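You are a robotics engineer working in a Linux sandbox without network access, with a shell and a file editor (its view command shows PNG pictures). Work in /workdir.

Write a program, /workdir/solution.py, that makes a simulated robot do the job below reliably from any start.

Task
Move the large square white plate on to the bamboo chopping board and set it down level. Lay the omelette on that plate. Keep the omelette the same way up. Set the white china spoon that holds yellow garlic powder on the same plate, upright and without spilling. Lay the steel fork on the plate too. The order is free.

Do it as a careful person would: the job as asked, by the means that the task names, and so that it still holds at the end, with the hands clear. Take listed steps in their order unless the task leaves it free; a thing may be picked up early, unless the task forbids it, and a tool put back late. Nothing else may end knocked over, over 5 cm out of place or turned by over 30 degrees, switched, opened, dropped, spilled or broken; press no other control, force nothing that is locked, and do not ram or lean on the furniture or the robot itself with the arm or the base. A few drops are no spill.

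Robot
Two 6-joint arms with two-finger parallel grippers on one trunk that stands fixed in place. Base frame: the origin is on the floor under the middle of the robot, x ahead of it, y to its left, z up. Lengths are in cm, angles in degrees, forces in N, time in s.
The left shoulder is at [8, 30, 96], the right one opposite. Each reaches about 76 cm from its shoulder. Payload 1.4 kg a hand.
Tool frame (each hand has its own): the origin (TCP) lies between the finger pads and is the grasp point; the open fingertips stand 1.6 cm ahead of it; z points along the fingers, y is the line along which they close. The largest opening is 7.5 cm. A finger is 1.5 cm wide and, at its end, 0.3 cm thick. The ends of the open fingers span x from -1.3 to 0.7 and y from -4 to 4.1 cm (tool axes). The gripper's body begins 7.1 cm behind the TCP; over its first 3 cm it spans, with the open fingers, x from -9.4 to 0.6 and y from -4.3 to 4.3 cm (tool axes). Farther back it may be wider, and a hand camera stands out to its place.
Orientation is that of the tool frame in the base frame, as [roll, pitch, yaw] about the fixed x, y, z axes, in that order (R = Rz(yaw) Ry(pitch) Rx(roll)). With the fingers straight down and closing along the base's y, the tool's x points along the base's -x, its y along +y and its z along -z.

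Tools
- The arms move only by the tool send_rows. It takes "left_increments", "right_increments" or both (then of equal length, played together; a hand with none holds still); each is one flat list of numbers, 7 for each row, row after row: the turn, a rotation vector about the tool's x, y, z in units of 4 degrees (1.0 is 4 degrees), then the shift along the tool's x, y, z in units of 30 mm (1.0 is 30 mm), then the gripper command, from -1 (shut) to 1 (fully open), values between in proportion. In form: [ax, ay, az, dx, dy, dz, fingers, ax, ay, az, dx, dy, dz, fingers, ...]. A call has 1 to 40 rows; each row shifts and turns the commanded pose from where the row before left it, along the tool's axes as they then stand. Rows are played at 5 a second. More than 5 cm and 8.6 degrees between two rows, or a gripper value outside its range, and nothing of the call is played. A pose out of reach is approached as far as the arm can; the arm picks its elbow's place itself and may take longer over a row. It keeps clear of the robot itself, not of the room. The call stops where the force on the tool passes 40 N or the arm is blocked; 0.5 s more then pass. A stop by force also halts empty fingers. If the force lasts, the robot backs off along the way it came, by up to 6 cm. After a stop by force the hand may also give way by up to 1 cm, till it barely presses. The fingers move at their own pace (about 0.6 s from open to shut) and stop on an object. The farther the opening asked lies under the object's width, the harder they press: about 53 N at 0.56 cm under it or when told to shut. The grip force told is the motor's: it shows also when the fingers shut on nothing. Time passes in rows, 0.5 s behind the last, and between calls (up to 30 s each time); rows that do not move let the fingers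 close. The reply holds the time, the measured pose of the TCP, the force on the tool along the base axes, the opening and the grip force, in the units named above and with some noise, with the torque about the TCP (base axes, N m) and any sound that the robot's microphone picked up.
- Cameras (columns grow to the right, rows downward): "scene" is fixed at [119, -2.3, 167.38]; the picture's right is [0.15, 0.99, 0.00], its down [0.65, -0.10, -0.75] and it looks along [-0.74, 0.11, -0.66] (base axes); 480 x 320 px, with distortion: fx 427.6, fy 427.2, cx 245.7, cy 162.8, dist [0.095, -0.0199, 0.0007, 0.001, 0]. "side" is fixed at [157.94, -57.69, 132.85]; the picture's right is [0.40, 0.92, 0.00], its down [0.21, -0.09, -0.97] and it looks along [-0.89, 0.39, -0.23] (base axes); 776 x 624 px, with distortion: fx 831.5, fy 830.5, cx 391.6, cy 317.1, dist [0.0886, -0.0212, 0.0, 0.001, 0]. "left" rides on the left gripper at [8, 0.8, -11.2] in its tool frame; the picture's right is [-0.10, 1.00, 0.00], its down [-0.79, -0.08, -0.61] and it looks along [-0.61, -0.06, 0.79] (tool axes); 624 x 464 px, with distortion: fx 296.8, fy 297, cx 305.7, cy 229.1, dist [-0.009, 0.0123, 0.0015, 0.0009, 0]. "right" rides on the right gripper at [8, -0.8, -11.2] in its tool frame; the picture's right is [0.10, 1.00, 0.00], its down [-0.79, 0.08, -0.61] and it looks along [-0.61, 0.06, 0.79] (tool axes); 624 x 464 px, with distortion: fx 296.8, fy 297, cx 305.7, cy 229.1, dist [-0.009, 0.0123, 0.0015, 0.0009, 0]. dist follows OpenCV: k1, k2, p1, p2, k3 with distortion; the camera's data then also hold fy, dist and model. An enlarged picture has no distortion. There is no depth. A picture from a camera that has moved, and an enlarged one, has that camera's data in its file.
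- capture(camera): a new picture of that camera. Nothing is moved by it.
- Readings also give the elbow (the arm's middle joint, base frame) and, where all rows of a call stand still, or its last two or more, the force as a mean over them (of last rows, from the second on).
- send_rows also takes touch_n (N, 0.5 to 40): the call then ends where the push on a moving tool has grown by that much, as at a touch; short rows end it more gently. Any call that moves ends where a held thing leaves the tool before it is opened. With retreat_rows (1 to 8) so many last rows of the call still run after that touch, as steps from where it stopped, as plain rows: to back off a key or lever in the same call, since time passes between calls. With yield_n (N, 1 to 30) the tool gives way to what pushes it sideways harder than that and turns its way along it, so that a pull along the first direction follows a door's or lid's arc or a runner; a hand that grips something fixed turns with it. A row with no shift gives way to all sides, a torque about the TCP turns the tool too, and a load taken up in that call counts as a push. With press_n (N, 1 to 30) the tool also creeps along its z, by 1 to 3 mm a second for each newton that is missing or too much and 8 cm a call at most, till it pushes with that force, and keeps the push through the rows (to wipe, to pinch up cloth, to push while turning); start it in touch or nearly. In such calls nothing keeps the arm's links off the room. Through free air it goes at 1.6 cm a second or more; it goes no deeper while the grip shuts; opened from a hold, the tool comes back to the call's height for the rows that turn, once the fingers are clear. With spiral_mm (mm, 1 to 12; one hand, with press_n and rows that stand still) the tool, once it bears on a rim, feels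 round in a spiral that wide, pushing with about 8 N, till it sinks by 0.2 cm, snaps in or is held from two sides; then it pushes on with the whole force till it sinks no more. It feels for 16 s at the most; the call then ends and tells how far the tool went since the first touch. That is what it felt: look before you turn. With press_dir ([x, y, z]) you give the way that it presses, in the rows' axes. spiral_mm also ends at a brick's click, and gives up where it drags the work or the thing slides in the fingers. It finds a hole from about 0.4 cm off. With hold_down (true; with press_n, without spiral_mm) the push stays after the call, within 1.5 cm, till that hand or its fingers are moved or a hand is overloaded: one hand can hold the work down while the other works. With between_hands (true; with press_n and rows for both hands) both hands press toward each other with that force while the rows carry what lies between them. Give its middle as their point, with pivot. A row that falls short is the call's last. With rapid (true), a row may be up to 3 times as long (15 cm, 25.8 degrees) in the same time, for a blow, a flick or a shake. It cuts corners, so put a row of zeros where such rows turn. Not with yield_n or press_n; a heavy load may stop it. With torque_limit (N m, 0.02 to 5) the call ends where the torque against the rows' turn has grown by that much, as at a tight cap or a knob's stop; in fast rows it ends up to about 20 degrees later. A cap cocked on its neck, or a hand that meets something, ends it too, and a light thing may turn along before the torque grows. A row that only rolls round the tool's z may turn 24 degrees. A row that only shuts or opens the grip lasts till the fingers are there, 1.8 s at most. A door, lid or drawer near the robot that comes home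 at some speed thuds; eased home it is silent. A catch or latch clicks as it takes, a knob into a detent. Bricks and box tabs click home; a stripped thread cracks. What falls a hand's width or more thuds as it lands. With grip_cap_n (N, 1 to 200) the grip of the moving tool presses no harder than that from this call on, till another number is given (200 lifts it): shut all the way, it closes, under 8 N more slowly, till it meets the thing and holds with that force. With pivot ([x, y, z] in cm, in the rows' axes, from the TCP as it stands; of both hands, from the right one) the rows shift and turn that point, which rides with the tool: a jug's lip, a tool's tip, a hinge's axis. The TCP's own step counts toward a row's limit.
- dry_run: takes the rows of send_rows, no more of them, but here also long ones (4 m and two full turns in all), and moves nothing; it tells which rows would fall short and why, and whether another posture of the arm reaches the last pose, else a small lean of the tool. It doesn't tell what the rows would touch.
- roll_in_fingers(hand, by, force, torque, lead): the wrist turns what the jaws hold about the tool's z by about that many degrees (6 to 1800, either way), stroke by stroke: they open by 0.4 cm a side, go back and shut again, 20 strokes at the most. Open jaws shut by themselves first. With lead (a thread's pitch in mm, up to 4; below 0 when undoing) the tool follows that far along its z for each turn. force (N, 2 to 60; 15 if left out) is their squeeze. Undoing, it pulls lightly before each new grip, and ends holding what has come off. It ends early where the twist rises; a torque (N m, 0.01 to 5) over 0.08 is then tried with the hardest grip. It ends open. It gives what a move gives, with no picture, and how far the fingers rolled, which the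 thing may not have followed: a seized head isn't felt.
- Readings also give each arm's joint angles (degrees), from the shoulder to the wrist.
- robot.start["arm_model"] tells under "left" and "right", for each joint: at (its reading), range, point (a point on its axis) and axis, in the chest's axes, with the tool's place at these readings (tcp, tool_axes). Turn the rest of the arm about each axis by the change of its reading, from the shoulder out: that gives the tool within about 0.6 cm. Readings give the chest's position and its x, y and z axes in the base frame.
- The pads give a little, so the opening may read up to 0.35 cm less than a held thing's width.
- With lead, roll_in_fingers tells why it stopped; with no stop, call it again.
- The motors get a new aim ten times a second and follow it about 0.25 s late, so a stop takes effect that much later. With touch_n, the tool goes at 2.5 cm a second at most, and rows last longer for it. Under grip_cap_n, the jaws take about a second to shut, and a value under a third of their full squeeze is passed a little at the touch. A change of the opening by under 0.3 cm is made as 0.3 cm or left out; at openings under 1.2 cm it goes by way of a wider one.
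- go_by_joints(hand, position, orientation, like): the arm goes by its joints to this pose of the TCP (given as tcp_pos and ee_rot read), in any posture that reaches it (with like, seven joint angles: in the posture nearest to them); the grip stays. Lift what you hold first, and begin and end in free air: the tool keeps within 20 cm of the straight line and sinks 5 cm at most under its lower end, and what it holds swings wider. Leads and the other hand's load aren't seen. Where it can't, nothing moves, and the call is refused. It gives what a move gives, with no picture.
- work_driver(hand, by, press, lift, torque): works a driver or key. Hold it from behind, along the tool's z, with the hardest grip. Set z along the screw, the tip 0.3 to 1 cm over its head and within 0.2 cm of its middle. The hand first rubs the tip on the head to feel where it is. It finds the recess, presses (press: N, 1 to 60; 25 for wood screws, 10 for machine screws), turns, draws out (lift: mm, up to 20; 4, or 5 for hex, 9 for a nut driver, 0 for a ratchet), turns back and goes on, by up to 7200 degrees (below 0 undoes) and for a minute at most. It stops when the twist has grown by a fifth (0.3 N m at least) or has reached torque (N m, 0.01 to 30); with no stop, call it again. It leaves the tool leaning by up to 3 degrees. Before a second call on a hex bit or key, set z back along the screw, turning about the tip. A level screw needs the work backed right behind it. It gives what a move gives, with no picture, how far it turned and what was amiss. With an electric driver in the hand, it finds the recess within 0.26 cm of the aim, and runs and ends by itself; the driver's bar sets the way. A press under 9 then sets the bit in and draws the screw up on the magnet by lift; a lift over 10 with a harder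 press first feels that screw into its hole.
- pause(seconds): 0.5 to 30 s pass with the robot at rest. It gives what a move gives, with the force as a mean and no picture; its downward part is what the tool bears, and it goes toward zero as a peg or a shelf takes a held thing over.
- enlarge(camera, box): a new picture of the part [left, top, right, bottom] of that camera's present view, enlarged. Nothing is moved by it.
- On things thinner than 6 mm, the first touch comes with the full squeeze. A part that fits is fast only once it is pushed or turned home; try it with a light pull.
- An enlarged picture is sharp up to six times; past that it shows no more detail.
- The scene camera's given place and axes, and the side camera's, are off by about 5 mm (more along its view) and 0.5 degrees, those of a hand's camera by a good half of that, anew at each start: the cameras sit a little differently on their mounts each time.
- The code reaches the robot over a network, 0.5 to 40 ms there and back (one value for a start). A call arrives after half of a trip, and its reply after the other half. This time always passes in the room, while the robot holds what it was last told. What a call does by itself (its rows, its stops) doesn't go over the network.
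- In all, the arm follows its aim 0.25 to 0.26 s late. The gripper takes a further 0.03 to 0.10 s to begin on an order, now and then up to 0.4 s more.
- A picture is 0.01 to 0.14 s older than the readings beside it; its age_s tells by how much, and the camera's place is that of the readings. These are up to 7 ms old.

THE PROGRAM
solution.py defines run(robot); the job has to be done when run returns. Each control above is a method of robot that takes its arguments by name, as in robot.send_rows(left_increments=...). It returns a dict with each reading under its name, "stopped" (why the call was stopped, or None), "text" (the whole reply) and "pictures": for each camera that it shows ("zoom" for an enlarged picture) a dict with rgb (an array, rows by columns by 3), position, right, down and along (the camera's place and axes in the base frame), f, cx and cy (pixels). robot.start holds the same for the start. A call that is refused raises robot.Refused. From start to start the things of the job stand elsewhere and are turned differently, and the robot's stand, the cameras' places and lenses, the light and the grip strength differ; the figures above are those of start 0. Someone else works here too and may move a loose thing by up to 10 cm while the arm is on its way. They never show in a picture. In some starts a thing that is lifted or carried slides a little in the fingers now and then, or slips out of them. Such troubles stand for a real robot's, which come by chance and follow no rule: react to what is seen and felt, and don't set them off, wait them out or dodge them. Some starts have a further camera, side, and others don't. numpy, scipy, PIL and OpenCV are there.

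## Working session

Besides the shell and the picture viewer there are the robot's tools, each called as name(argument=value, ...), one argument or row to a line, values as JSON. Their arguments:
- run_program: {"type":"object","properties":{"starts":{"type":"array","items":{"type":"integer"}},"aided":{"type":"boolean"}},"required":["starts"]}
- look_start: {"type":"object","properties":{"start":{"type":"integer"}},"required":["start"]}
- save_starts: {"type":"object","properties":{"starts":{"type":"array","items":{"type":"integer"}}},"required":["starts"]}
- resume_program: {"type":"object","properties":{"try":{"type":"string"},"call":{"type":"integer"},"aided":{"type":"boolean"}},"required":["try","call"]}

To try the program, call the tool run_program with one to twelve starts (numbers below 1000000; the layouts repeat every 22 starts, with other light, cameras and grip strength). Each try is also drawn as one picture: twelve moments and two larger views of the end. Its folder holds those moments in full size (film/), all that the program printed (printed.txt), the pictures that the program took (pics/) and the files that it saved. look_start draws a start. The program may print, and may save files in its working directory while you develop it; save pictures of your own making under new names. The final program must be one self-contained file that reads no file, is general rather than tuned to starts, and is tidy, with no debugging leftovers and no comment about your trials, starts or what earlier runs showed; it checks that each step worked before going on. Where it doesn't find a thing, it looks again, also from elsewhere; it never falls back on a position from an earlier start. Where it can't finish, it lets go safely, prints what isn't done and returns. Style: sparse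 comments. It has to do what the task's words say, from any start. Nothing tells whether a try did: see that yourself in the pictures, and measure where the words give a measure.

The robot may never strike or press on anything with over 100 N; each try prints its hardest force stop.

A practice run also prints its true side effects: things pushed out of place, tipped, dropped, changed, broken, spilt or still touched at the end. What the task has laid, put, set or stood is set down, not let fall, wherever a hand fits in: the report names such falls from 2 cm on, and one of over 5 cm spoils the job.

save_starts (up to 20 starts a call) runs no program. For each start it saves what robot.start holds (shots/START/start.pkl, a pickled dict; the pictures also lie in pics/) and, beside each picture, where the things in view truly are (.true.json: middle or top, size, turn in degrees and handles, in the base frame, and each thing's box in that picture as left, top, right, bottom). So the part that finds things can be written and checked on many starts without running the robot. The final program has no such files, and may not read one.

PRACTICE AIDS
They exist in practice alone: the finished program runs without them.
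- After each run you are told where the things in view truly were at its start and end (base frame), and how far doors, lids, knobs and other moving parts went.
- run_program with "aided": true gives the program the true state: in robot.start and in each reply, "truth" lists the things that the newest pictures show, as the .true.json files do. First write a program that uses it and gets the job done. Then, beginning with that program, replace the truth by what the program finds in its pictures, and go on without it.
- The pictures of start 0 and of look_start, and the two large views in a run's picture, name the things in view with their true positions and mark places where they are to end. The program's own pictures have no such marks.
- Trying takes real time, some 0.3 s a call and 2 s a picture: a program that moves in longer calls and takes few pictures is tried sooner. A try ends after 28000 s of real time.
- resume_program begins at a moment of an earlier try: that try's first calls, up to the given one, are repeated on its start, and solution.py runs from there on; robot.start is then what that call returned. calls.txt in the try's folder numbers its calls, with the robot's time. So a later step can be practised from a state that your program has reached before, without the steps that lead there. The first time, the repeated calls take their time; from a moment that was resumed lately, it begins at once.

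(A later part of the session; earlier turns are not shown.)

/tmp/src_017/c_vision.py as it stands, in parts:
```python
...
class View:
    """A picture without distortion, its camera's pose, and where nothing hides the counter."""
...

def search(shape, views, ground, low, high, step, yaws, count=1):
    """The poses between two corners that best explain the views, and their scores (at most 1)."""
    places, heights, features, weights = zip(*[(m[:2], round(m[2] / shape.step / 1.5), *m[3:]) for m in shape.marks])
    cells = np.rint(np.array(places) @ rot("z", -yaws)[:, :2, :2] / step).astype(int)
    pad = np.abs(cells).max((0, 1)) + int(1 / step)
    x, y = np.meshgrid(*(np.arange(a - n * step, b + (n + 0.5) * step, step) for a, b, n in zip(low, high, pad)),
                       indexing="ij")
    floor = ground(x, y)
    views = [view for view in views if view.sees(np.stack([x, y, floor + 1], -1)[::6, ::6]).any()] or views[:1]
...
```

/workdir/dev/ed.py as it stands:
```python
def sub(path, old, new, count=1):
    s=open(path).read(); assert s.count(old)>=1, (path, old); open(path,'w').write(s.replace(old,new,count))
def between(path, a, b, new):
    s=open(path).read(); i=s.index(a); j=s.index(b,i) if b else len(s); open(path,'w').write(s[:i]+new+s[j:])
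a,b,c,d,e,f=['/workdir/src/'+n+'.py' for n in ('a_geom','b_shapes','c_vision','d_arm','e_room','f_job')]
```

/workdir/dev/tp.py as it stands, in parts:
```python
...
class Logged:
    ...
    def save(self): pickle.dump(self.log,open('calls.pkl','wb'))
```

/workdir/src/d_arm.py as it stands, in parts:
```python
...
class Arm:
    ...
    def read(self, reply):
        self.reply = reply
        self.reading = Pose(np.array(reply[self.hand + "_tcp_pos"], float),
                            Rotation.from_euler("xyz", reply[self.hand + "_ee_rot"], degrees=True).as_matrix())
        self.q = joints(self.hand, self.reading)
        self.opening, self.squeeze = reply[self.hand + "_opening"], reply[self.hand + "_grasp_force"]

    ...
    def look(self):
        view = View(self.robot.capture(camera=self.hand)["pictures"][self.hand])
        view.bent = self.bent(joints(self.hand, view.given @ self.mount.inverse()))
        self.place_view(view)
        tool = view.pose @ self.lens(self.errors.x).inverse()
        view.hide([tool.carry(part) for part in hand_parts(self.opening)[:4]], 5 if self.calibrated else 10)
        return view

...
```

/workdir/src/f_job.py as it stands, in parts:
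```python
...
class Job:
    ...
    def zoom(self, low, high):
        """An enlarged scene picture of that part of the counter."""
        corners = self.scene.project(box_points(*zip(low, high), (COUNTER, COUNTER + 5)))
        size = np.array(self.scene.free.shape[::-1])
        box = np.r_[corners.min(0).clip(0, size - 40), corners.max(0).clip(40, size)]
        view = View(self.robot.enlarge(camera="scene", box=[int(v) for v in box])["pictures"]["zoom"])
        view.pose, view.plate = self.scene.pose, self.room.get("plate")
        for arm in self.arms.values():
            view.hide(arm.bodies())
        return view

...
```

View /workdir/viz/a.png

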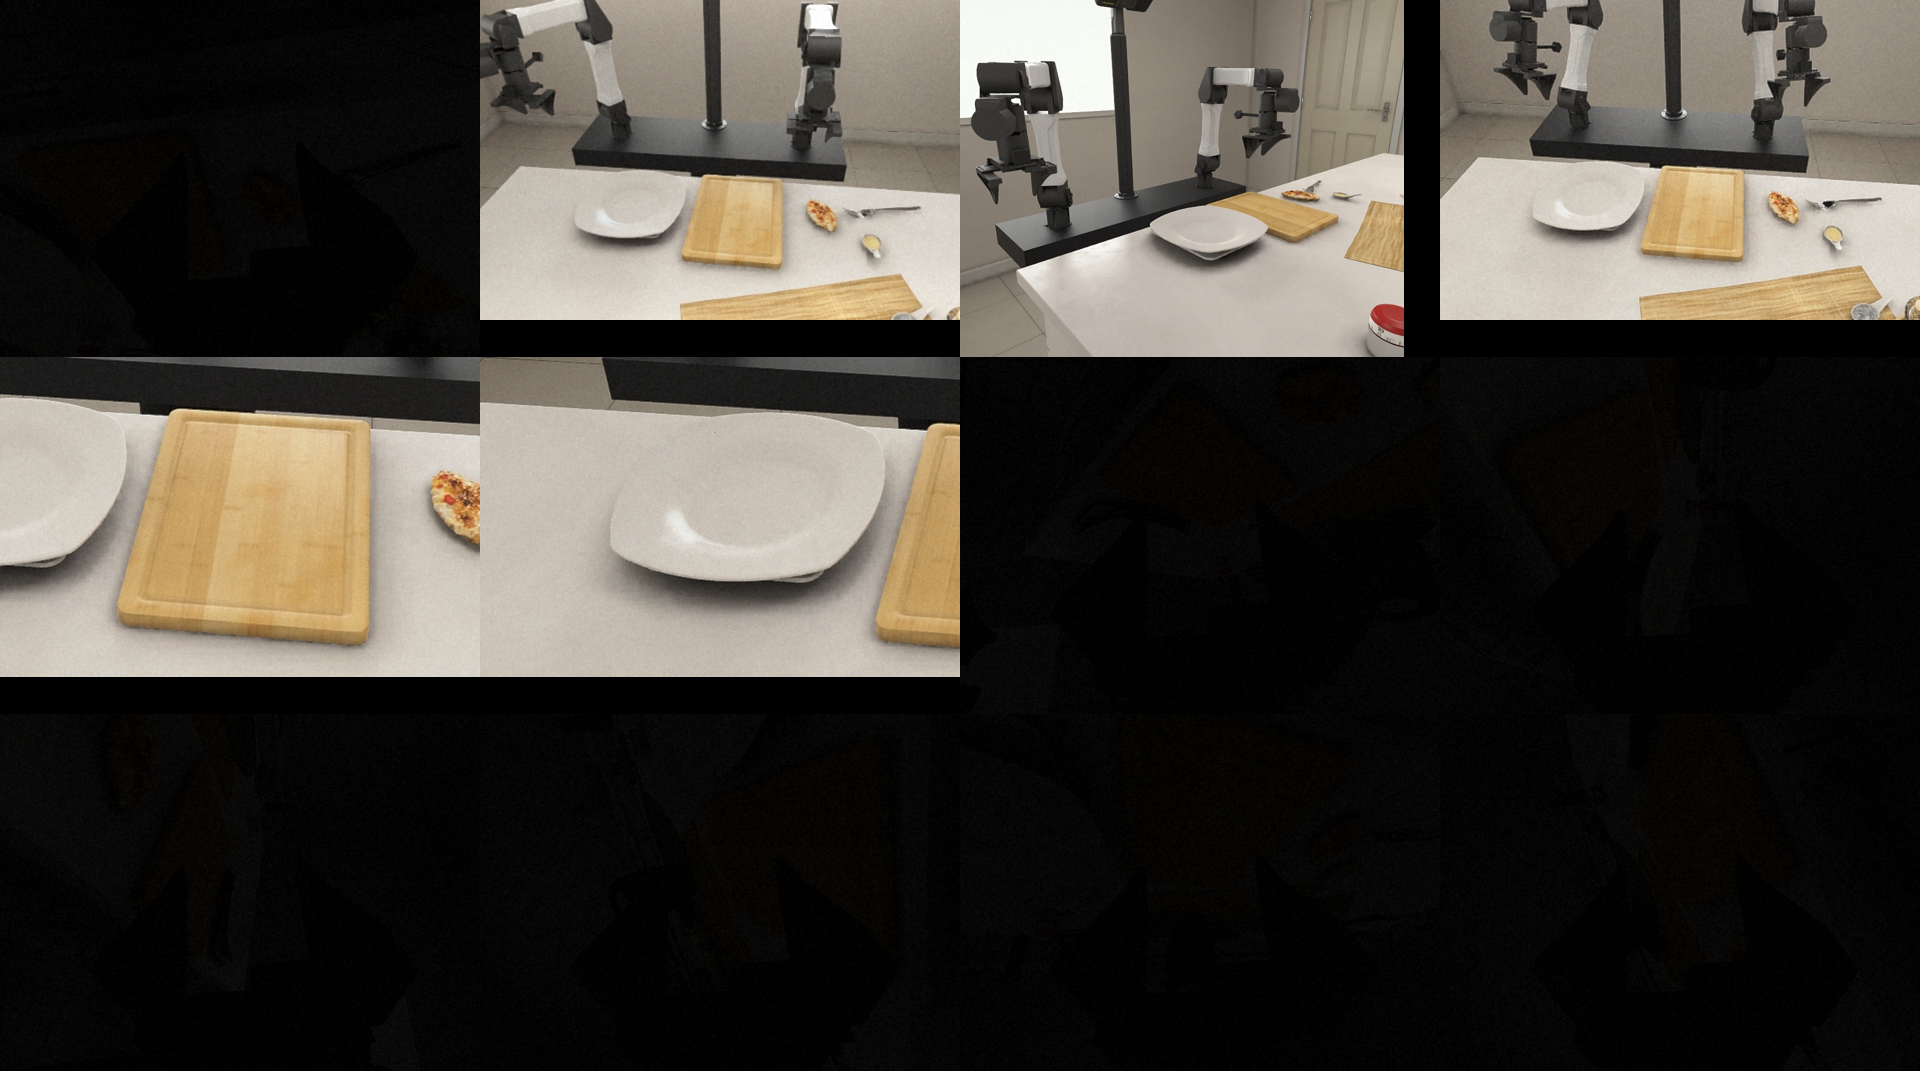

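```bash
cd /workdir && python3 - <<'EOF'
from PIL import Image
import numpy as np,glob,cv2
for n in ('000_left','012_left','031_left','070_left','000_right','000_scene'):
    a=np.array(Image.open(f'runs/019_start119/pics/{n}.png').convert('RGB')).astype(float)
    print(n,a.mean((0,1)).round(1),np.percentile(a,[1,10,50,90,99]),'noise',(a-cv2.GaussianBlur(a,(0,0),1.5)).std().round(2))
fs=sorted(glob.glob('runs/019_start119/pics/*left.png'))
print([round(float(np.array(Image.open(f)).mean()),1) for f in fs[::12]])
W=[]
for n in ('000_left','012_left','031_left'):
    a=np.array(Image.open(f'runs/019_start119/pics/{n}.png').convert('RGB')).astype(np.float32)
    W.append(np.vstack([np.clip(a*22,0,255),np.clip(cv2.GaussianBlur(a,(0,0),1.8)*22,0,255)]))
Image.fromarray(np.hstack(W).astype(np.uint8)).save('viz/a.png')
import re
seen={}
for f in glob.glob('runs/*/pics/000_*.png')+glob.glob('shots/*/pics/*.png'):
    s=int(re.search(r'(?:start|shots/)(\d+)',f).group(1)); cam=f.split('_')[-1][:-4]
    if (s,cam) not in seen: seen[s,cam]=np.array(Image.open(f).convert('RGB')).mean()
for cam in ('left','right','scene','side'):
    v=sorted((round(m),s) for (s,c),m in seen.items() if c==cam); print(cam,len(v),v[:4],v[-3:])
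EOF
cat runs/019_start119/pics/012_left.json | head -c 700
```

```text
000_left [4.7 4.1 3.4] [ 0.  0.  4.  9. 12.] noise 1.84
012_left [4.1 3.5 2.9] [ 0.  0.  3.  8. 11.] noise 1.79
031_left [4.  3.4 2.8] [ 0.  0.  3.  7. 11.] noise 1.79
070_left [5.7 4.8 3.8] [ 0.  0.  4. 10. 14.] noise 1.86
000_right [145.8 136.4 124.1] [ 36.  60. 140. 215. 240.] noise 6.61
000_scene [160.5 150.8 136.3] [ 26.  62. 151. 213. 230.] noise 6.3
[4.1, 4.1, 4.0, 3.2, 3.9, 3.3, 3.0, 3.9, 3.9, 5.1, 3.0, 4.1, 3.0, 3.3, 3.4, 3.2, 3.9, 4.1, 3.3, 4.1, 3.9, 3.8]
left 79 [(4, 119), (108, 114), (110, 120), (113, 48)] [(171, 16), (173, 74), (181, 35)]
right 79 [(73, 5), (95, 48), (104, 9), (109, 1)] [(157, 80), (157, 115), (169, 39)]
scene 79 [(114, 15), (128, 5), (135, 46), (138, 61)] [(172, 90), (185, 19), (188, 34)]
side 79 [(113, 121), (114, 9), (114, 70), (117, 35)] [(165, 112), (166, 66), (167, 1)]
{"position": [23.22, 34.62, 113.81], "right": [0.7031, 0.7097, 0.0445], "down": [0.2435, -0.2991, 0.9226], "along": [0.6681, -0.6378, -0.3832], "f": 296.8, "cx": 305.7, "cy": 229.1, "fy": 297.0, "dist": [-0.009, 0.0123, 0.0015, 0.0009, 0], "model": "radial", "age_s": 0.023}
```

View /workdir/viz/a.png

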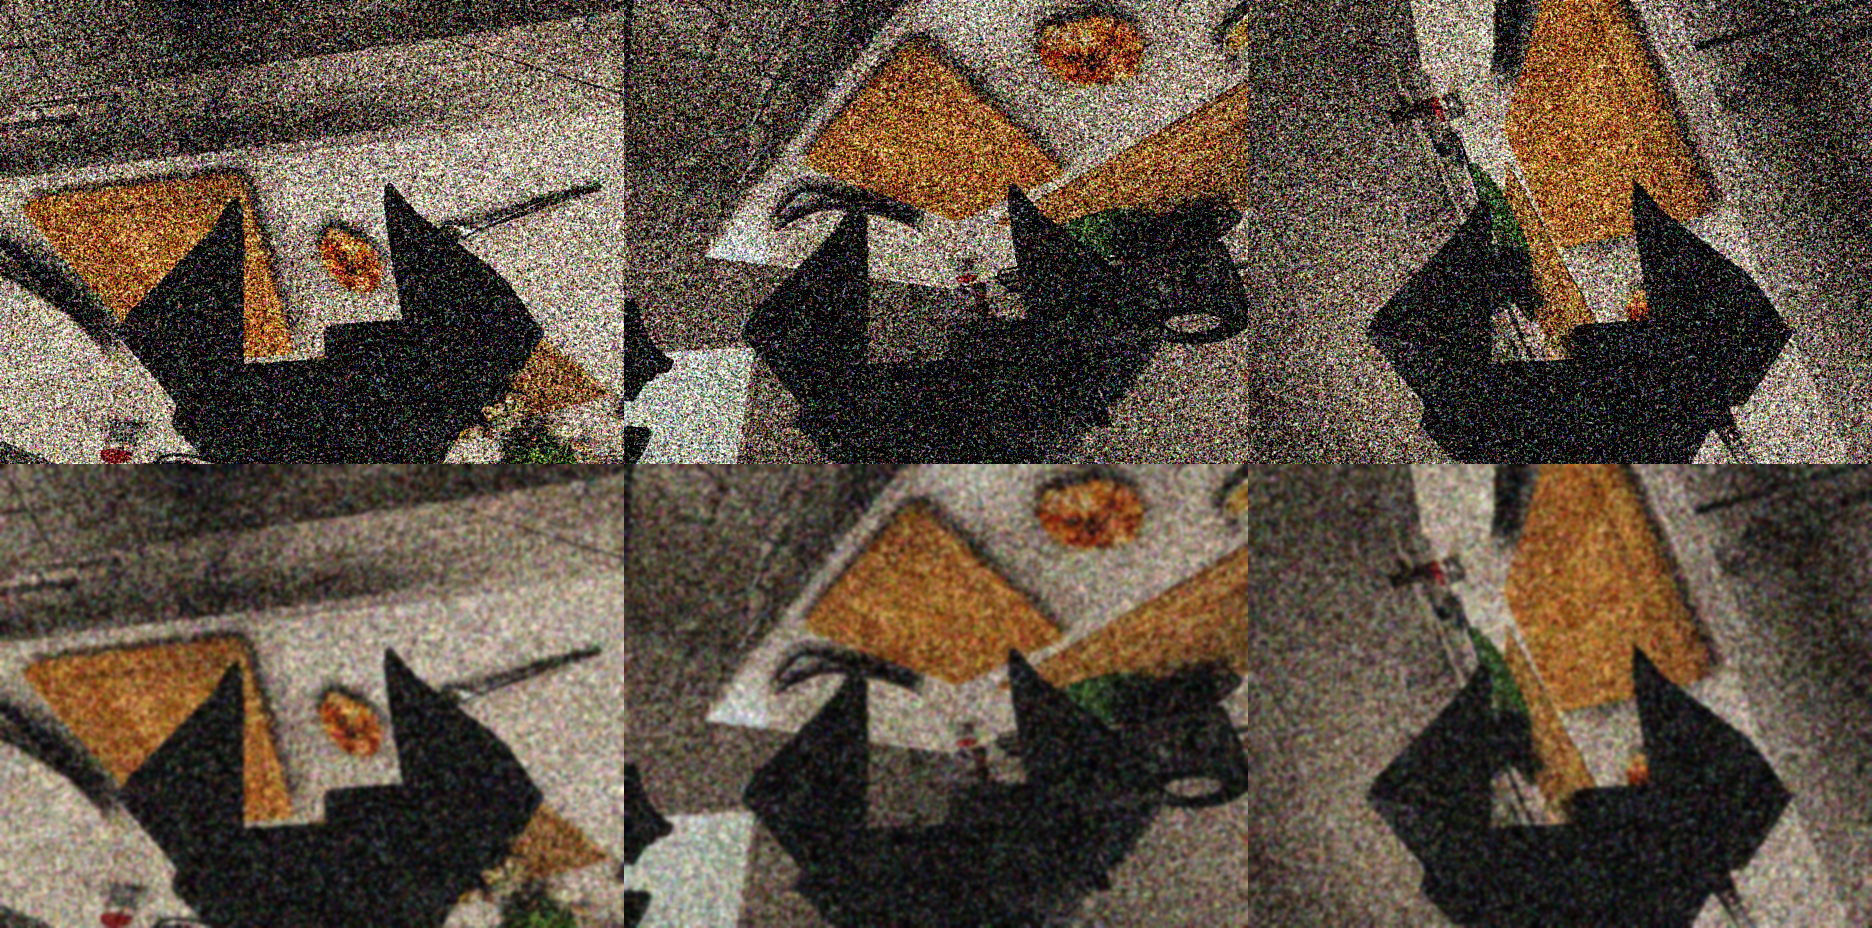

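save_starts(
  starts=[200,201,202,203,204,205,206,207,208,209,210,211,212,213,214,215,216,217,218,219],
)

```text
shots/200: start.pkl, pics/000_scene.true.json, pics/000_right.true.json, pics/000_left.true.json, pics/000_side.true.json
shots/201: start.pkl, pics/000_scene.true.json, pics/000_right.true.json, pics/000_left.true.json, pics/000_side.true.json
shots/202: start.pkl, pics/000_scene.true.json, pics/000_right.true.json, pics/000_left.true.json, pics/000_side.true.json
shots/203: start.pkl, pics/000_scene.true.json, pics/000_right.true.json, pics/000_left.true.json, pics/000_side.true.json
shots/204: start.pkl, pics/000_scene.true.json, pics/000_right.true.json, pics/000_left.true.json, pics/000_side.true.json
shots/205: start.pkl, pics/000_scene.true.json, pics/000_right.true.json, pics/000_left.true.json, pics/000_side.true.json
shots/206: start.pkl, pics/000_scene.true.json, pics/000_right.true.json, pics/000_left.true.json, pics/000_side.true.json
shots/207: start.pkl, pics/000_scene.true.json, pics/000_right.true.json, pics/000_left.true.json, pics/000_side.true.json
shots/208: start.pkl, pics/000_scene.true.json, pics/000_right.true.json, pics/000_left.true.json, pics/000_side.true.json
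shots/209: start.pkl, pics/000_scene.true.json, pics/000_right.true.json, pics/000_left.true.json, pics/000_side.true.json
shots/210: start.pkl, pics/000_scene.true.json, pics/000_right.true.json, pics/000_left.true.json, pics/000_side.true.json
shots/211: start.pkl, pics/000_scene.true.json, pics/000_right.true.json, pics/000_left.true.json, pics/000_side.true.json
shots/212: start.pkl, pics/000_scene.true.json, pics/000_right.true.json, pics/000_left.true.json, pics/000_side.true.json
shots/213: start.pkl, pics/000_scene.true.json, pics/000_right.true.json, pics/000_left.true.json, pics/000_side.true.json
shots/214: start.pkl, pics/000_scene.true.json, pics/000_right.true.json, pics/000_left.true.json, pics/000_side.true.json
shots/215: start.pkl, pics/000_scene.true.json, pics/000_right.true.json, pics/000_left.true.json, pics/000_side.true.json
shots/216: start.pkl, pics/000_scene.true.json, pics/000_right.true.json, pics/000_left.true.json, pics/000_side.true.json
shots/217: start.pkl, pics/000_scene.true.json, pics/000_right.true.json, pics/000_left.true.json, pics/000_side.true.json
shots/218: start.pkl, pics/000_scene.true.json, pics/000_right.true.json, pics/000_left.true.json, pics/000_side.true.json
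shots/219: start.pkl, pics/000_scene.true.json, pics/000_right.true.json, pics/000_left.true.json, pics/000_side.true.json
```

save_starts(
  starts=[220,221,222,223,224,225,226,227,228,229,230,231,232,233,234,235,236,237,238,239],
)

```text
shots/220: start.pkl, pics/000_scene.true.json, pics/000_right.true.json, pics/000_left.true.json, pics/000_side.true.json
shots/221: start.pkl, pics/000_scene.true.json, pics/000_right.true.json, pics/000_left.true.json, pics/000_side.true.json
shots/222: start.pkl, pics/000_scene.true.json, pics/000_right.true.json, pics/000_left.true.json, pics/000_side.true.json
shots/223: start.pkl, pics/000_scene.true.json, pics/000_right.true.json, pics/000_left.true.json, pics/000_side.true.json
shots/224: start.pkl, pics/000_scene.true.json, pics/000_right.true.json, pics/000_left.true.json, pics/000_side.true.json
shots/225: start.pkl, pics/000_scene.true.json, pics/000_right.true.json, pics/000_left.true.json, pics/000_side.true.json
shots/226: start.pkl, pics/000_scene.true.json, pics/000_right.true.json, pics/000_left.true.json, pics/000_side.true.json
shots/227: start.pkl, pics/000_scene.true.json, pics/000_right.true.json, pics/000_left.true.json, pics/000_side.true.json
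shots/228: start.pkl, pics/000_scene.true.json, pics/000_right.true.json, pics/000_left.true.json, pics/000_side.true.json
shots/229: start.pkl, pics/000_scene.true.json, pics/000_right.true.json, pics/000_left.true.json, pics/000_side.true.json
shots/230: start.pkl, pics/000_scene.true.json, pics/000_right.true.json, pics/000_left.true.json, pics/000_side.true.json
shots/231: start.pkl, pics/000_scene.true.json, pics/000_right.true.json, pics/000_left.true.json, pics/000_side.true.json
shots/232: start.pkl, pics/000_scene.true.json, pics/000_right.true.json, pics/000_left.true.json, pics/000_side.true.json
shots/233: start.pkl, pics/000_scene.true.json, pics/000_right.true.json, pics/000_left.true.json, pics/000_side.true.json
shots/234: start.pkl, pics/000_scene.true.json, pics/000_right.true.json, pics/000_left.true.json, pics/000_side.true.json
shots/235: start.pkl, pics/000_scene.true.json, pics/000_right.true.json, pics/000_left.true.json, pics/000_side.true.json
shots/236: start.pkl, pics/000_scene.true.json, pics/000_right.true.json, pics/000_left.true.json, pics/000_side.true.json
shots/237: start.pkl, pics/000_scene.true.json, pics/000_right.true.json, pics/000_left.true.json, pics/000_side.true.json
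shots/238: start.pkl, pics/000_scene.true.json, pics/000_right.true.json, pics/000_left.true.json, pics/000_side.true.json
shots/239: start.pkl, pics/000_scene.true.json, pics/000_right.true.json, pics/000_left.true.json, pics/000_side.true.json
```

save_starts(
  starts=[240,241,242,243,244,245,246,247,248,249,250,251,252,253,254,255,256,257,258,259],
)

```text
shots/240: start.pkl, pics/000_scene.true.json, pics/000_right.true.json, pics/000_left.true.json, pics/000_side.true.json
shots/241: start.pkl, pics/000_scene.true.json, pics/000_right.true.json, pics/000_left.true.json, pics/000_side.true.json
shots/242: start.pkl, pics/000_scene.true.json, pics/000_right.true.json, pics/000_left.true.json, pics/000_side.true.json
shots/243: start.pkl, pics/000_scene.true.json, pics/000_right.true.json, pics/000_left.true.json, pics/000_side.true.json
shots/244: start.pkl, pics/000_scene.true.json, pics/000_right.true.json, pics/000_left.true.json, pics/000_side.true.json
shots/245: start.pkl, pics/000_scene.true.json, pics/000_right.true.json, pics/000_left.true.json, pics/000_side.true.json
shots/246: start.pkl, pics/000_scene.true.json, pics/000_right.true.json, pics/000_left.true.json, pics/000_side.true.json
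shots/247: start.pkl, pics/000_scene.true.json, pics/000_right.true.json, pics/000_left.true.json, pics/000_side.true.json
shots/248: start.pkl, pics/000_scene.true.json, pics/000_right.true.json, pics/000_left.true.json, pics/000_side.true.json
shots/249: start.pkl, pics/000_scene.true.json, pics/000_right.true.json, pics/000_left.true.json, pics/000_side.true.json
shots/250: start.pkl, pics/000_scene.true.json, pics/000_right.true.json, pics/000_left.true.json, pics/000_side.true.json
shots/251: start.pkl, pics/000_scene.true.json, pics/000_right.true.json, pics/000_left.true.json, pics/000_side.true.json
shots/252: start.pkl, pics/000_scene.true.json, pics/000_right.true.json, pics/000_left.true.json, pics/000_side.true.json
shots/253: start.pkl, pics/000_scene.true.json, pics/000_right.true.json, pics/000_left.true.json, pics/000_side.true.json
shots/254: start.pkl, pics/000_scene.true.json, pics/000_right.true.json, pics/000_left.true.json, pics/000_side.true.json
shots/255: start.pkl, pics/000_scene.true.json, pics/000_right.true.json, pics/000_left.true.json, pics/000_side.true.json
shots/256: start.pkl, pics/000_scene.true.json, pics/000_right.true.json, pics/000_left.true.json, pics/000_side.true.json
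shots/257: start.pkl, pics/000_scene.true.json, pics/000_right.true.json, pics/000_left.true.json, pics/000_side.true.json
shots/258: start.pkl, pics/000_scene.true.json, pics/000_right.true.json, pics/000_left.true.json, pics/000_side.true.json
shots/259: start.pkl, pics/000_scene.true.json, pics/000_right.true.json, pics/000_left.true.json, pics/000_side.true.json
```

save_starts(
  starts=[260,261,262,263,264,265,266,267,268,269,270,271,272,273,274,275,276,277,278,279],
)

```text
shots/260: start.pkl, pics/000_scene.true.json, pics/000_right.true.json, pics/000_left.true.json, pics/000_side.true.json
shots/261: start.pkl, pics/000_scene.true.json, pics/000_right.true.json, pics/000_left.true.json, pics/000_side.true.json
shots/262: start.pkl, pics/000_scene.true.json, pics/000_right.true.json, pics/000_left.true.json, pics/000_side.true.json
shots/263: start.pkl, pics/000_scene.true.json, pics/000_right.true.json, pics/000_left.true.json, pics/000_side.true.json
shots/264: start.pkl, pics/000_scene.true.json, pics/000_right.true.json, pics/000_left.true.json, pics/000_side.true.json
shots/265: start.pkl, pics/000_scene.true.json, pics/000_right.true.json, pics/000_left.true.json, pics/000_side.true.json
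shots/266: start.pkl, pics/000_scene.true.json, pics/000_right.true.json, pics/000_left.true.json, pics/000_side.true.json
shots/267: start.pkl, pics/000_scene.true.json, pics/000_right.true.json, pics/000_left.true.json, pics/000_side.true.json
shots/268: start.pkl, pics/000_scene.true.json, pics/000_right.true.json, pics/000_left.true.json, pics/000_side.true.json
shots/269: start.pkl, pics/000_scene.true.json, pics/000_right.true.json, pics/000_left.true.json, pics/000_side.true.json
shots/270: start.pkl, pics/000_scene.true.json, pics/000_right.true.json, pics/000_left.true.json, pics/000_side.true.json
shots/271: start.pkl, pics/000_scene.true.json, pics/000_right.true.json, pics/000_left.true.json, pics/000_side.true.json
shots/272: start.pkl, pics/000_scene.true.json, pics/000_right.true.json, pics/000_left.true.json, pics/000_side.true.json
shots/273: start.pkl, pics/000_scene.true.json, pics/000_right.true.json, pics/000_left.true.json, pics/000_side.true.json
shots/274: start.pkl, pics/000_scene.true.json, pics/000_right.true.json, pics/000_left.true.json, pics/000_side.true.json
shots/275: start.pkl, pics/000_scene.true.json, pics/000_right.true.json, pics/000_left.true.json, pics/000_side.true.json
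shots/276: start.pkl, pics/000_scene.true.json, pics/000_right.true.json, pics/000_left.true.json, pics/000_side.true.json
shots/277: start.pkl, pics/000_scene.true.json, pics/000_right.true.json, pics/000_left.true.json, pics/000_side.true.json
shots/278: start.pkl, pics/000_scene.true.json, pics/000_right.true.json, pics/000_left.true.json, pics/000_side.true.json
shots/279: start.pkl, pics/000_scene.true.json, pics/000_right.true.json, pics/000_left.true.json, pics/000_side.true.json
```

save_starts(
  starts=[280,281,282,283,284,285,286,287,288,289,290,291,292,293,294,295,296,297,298,299],
)

```text
shots/280: start.pkl, pics/000_scene.true.json, pics/000_right.true.json, pics/000_left.true.json, pics/000_side.true.json
shots/281: start.pkl, pics/000_scene.true.json, pics/000_right.true.json, pics/000_left.true.json, pics/000_side.true.json
shots/282: start.pkl, pics/000_scene.true.json, pics/000_right.true.json, pics/000_left.true.json, pics/000_side.true.json
shots/283: start.pkl, pics/000_scene.true.json, pics/000_right.true.json, pics/000_left.true.json, pics/000_side.true.json
shots/284: start.pkl, pics/000_scene.true.json, pics/000_right.true.json, pics/000_left.true.json, pics/000_side.true.json
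shots/285: start.pkl, pics/000_scene.true.json, pics/000_right.true.json, pics/000_left.true.json, pics/000_side.true.json
shots/286: start.pkl, pics/000_scene.true.json, pics/000_right.true.json, pics/000_left.true.json, pics/000_side.true.json
shots/287: start.pkl, pics/000_scene.true.json, pics/000_right.true.json, pics/000_left.true.json, pics/000_side.true.json
shots/288: start.pkl, pics/000_scene.true.json, pics/000_right.true.json, pics/000_left.true.json, pics/000_side.true.json
shots/289: start.pkl, pics/000_scene.true.json, pics/000_right.true.json, pics/000_left.true.json, pics/000_side.true.json
shots/290: start.pkl, pics/000_scene.true.json, pics/000_right.true.json, pics/000_left.true.json, pics/000_side.true.json
shots/291: start.pkl, pics/000_scene.true.json, pics/000_right.true.json, pics/000_left.true.json, pics/000_side.true.json
shots/292: start.pkl, pics/000_scene.true.json, pics/000_right.true.json, pics/000_left.true.json, pics/000_side.true.json
shots/293: start.pkl, pics/000_scene.true.json, pics/000_right.true.json, pics/000_left.true.json, pics/000_side.true.json
shots/294: start.pkl, pics/000_scene.true.json, pics/000_right.true.json, pics/000_left.true.json, pics/000_side.true.json
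shots/295: start.pkl, pics/000_scene.true.json, pics/000_right.true.json, pics/000_left.true.json, pics/000_side.true.json
shots/296: start.pkl, pics/000_scene.true.json, pics/000_right.true.json, pics/000_left.true.json, pics/000_side.true.json
shots/297: start.pkl, pics/000_scene.true.json, pics/000_right.true.json, pics/000_left.true.json, pics/000_side.true.json
shots/298: start.pkl, pics/000_scene.true.json, pics/000_right.true.json, pics/000_left.true.json, pics/000_side.true.json
shots/299: start.pkl, pics/000_scene.true.json, pics/000_right.true.json, pics/000_left.true.json, pics/000_side.true.json
```

```bash
cd /workdir && cat > dev/cams.py <<'EOF'
from PIL import Image
import numpy as np,glob,cv2,re
seen={}
for f in glob.glob('/workdir/runs/*/pics/000_*.png')+glob.glob('/workdir/shots/*/pics/*.png'):
    s=int(re.search(r'(?:start|shots/)(\d+)',f).group(1)); cam=f.split('_')[-1][:-4]
    if (s,cam) not in seen:
        a=np.array(Image.open(f).convert('RGB')).astype(np.float32); g=a.mean(2)
        b=cv2.GaussianBlur(g,(0,0),1.0); gr=np.hypot(*np.gradient(b)); gr3=np.hypot(*np.gradient(cv2.GaussianBlur(g,(0,0),3)))
        br=a[g>np.percentile(g,70)].mean(0)
        seen[s,cam]=dict(p90=np.percentile(g,90),p5=np.percentile(g,5),noise=np.median(np.abs(g-b)),sharp=np.percentile(gr,99.5)/np.percentile(gr3,99.5),warm=100*(br[0]-br[2])/br.mean(),green=100*(br[1]-(br[0]+br[2])/2)/br.mean())
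for cam in ('left','right','scene','side'):
    print(cam,sum(c==cam for s,c in seen),'of',sum(c=='scene' for s,c in seen))
    for k in ('p90','p5','noise','sharp','warm','green'):
        v=sorted((round(float(m[k]),1),s) for (s,c),m in seen.items() if c==cam); print('  ',k,v[:4],v[len(v)//2][0],v[-3:])
EOF
python3 dev/cams.py; df -h /workdir | tail -1
```

```text
left 179 of 179
   p90 [(8.3, 119), (154.0, 114), (158.0, 246), (160.3, 202)] 221.0 [(253.3, 74), (253.7, 279), (255.0, 35)]
   p5 [(0.0, 119), (33.7, 120), (36.7, 297), (37.7, 114)] 50.0 [(62.3, 239), (64.3, 74), (65.3, 35)]
   noise [(0.4, 70), (0.4, 86), (0.4, 114), (0.4, 217)] 0.8 [(1.4, 291), (1.5, 13), (1.5, 277)]
   sharp [(1.8, 2), (1.8, 24), (1.8, 34), (1.8, 204)] 2.0 [(2.3, 268), (2.3, 290), (2.8, 119)]
   warm [(-0.7, 269), (-0.2, 209), (0.1, 58), (1.4, 279)] 13.0 [(23.1, 299), (24.7, 15), (25.9, 265)]
   green [(-2.1, 66), (-1.9, 212), (-1.7, 299), (-1.6, 33)] 0.1 [(2.7, 36), (2.8, 257), (2.9, 114)]
right 179 of 179
   p90 [(123.7, 5), (138.0, 48), (157.7, 69), (159.0, 1)] 209.7 [(245.3, 297), (248.7, 80), (252.3, 115)]
   p5 [(23.7, 5), (33.7, 299), (34.0, 48), (35.7, 280)] 49.3 [(63.0, 80), (64.0, 115), (68.7, 39)]
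   noise [(0.4, 44), (0.4, 70), (0.4, 82), (0.4, 250)] 0.8 [(1.4, 116), (1.4, 248), (1.4, 258)]
   sharp [(1.8, 2), (1.8, 18), (1.8, 30), (1.8, 35)] 2.0 [(2.3, 39), (2.3, 290), (2.4, 26)]
   warm [(1.0, 208), (1.1, 32), (1.7, 44), (3.8, 207)] 15.5 [(26.8, 5), (27.8, 283), (29.0, 245)]
   green [(-2.8, 245), (-2.7, 212), (-2.3, 283), (-2.2, 286)] 0.2 [(2.4, 46), (2.5, 291), (2.9, 207)]
scene 179 of 179
   p90 [(164.3, 215), (178.0, 15), (182.3, 233), (182.7, 5)] 222.3 [(254.3, 34), (254.7, 19), (255.0, 278)]
   p5 [(29.7, 15), (33.0, 204), (33.0, 206), (33.3, 233)] 42.3 [(56.7, 18), (57.0, 82), (61.3, 80)]
   noise [(0.5, 5), (0.5, 23), (0.5, 30), (0.5, 36)] 0.8 [(1.6, 1), (1.6, 64), (1.6, 219)]
   sharp [(2.0, 7), (2.0, 18), (2.0, 29), (2.0, 80)] 2.3 [(2.6, 117), (2.6, 219), (2.6, 263)]
   warm [(-2.1, 67), (-0.1, 285), (0.2, 26), (0.4, 278)] 11.9 [(22.3, 64), (24.6, 260), (25.8, 201)]
   green [(-2.8, 61), (-2.8, 213), (-2.2, 260), (-2.1, 271)] 0.1 [(2.8, 241), (3.2, 209), (3.3, 70)]
side 179 of 179
   p90 [(169.3, 251), (178.7, 297), (179.7, 201), (182.0, 118)] 217.3 [(253.3, 79), (254.7, 112), (254.7, 278)]
   p5 [(11.7, 121), (14.3, 9), (16.0, 218), (17.0, 116)] 36.0 [(48.7, 44), (50.7, 112), (55.7, 278)]
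   noise [(0.4, 6), (0.4, 13), (0.4, 46), (0.4, 64)] 0.8 [(1.4, 265), (1.4, 281), (1.5, 290)]
   sharp [(1.8, 24), (1.8, 38), (1.8, 39), (1.8, 58)] 2.0 [(2.3, 274), (2.3, 278), (2.3, 291)]
   warm [(-6.0, 1), (-2.7, 18), (0.5, 207), (1.3, 212)] 11.0 [(21.9, 24), (22.9, 248), (29.6, 229)]
   green [(-2.0, 24), (-1.8, 283), (-1.7, 245), (-1.5, 0)] 0.6 [(2.6, 281), (2.7, 251), (3.6, 252)]
/dev/vda        252G   11G   72G  13% /
```

```bash
cd /workdir && grep -n "def photo" src/*.py; cat > /tmp/e3.py <<'EOF'
exec(open('/workdir/dev/ed.py').read())
sub(c, '''def search(shape, views''', '''def photo(robot, camera, box=None):
    """A new view; from a dark camera, the brightened mean of many pictures."""
    def take():
        if box is None:
            return robot.capture(camera=camera)["pictures"][camera]
        return robot.enlarge(camera=camera, box=[int(v) for v in box])["pictures"]["zoom"]

    picture = take()
    gain = 200 / max(np.percentile(robot.start["pictures"][camera]["rgb"], 90), 2)
    if gain > 2:
        mean = np.mean([take()["rgb"] for _ in range(min(int(gain), 30))], 0)
        picture = dict(picture, rgb=gain * cv2.GaussianBlur(mean, (0, 0), min(gain / 20, 1.2)))
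    return View(picture)


def search(shape, views''')
sub(d, '''View(self.robot.capture(camera=self.hand)["pictures"][self.hand])''', '''photo(self.robot, self.hand)''')
sub(f, '''View(self.robot.enlarge(camera="scene", box=[int(v) for v in box])["pictures"]["zoom"])''', '''photo(self.robot, "scene", box)''')
EOF
grep -q "def photo" src/c_vision.py || python3 /tmp/e3.py; python3 dev/build.py dev/tp.py dev/trace.py && python3 -c "import solution" && grep -n "photo(" src/*.py
```

```text
src/c_vision.py:93:def photo(robot, camera, box=None):
src/d_arm.py:116:        view = photo(self.robot, self.hand)
src/f_job.py:60:        view = photo(self.robot, "scene", box)
```

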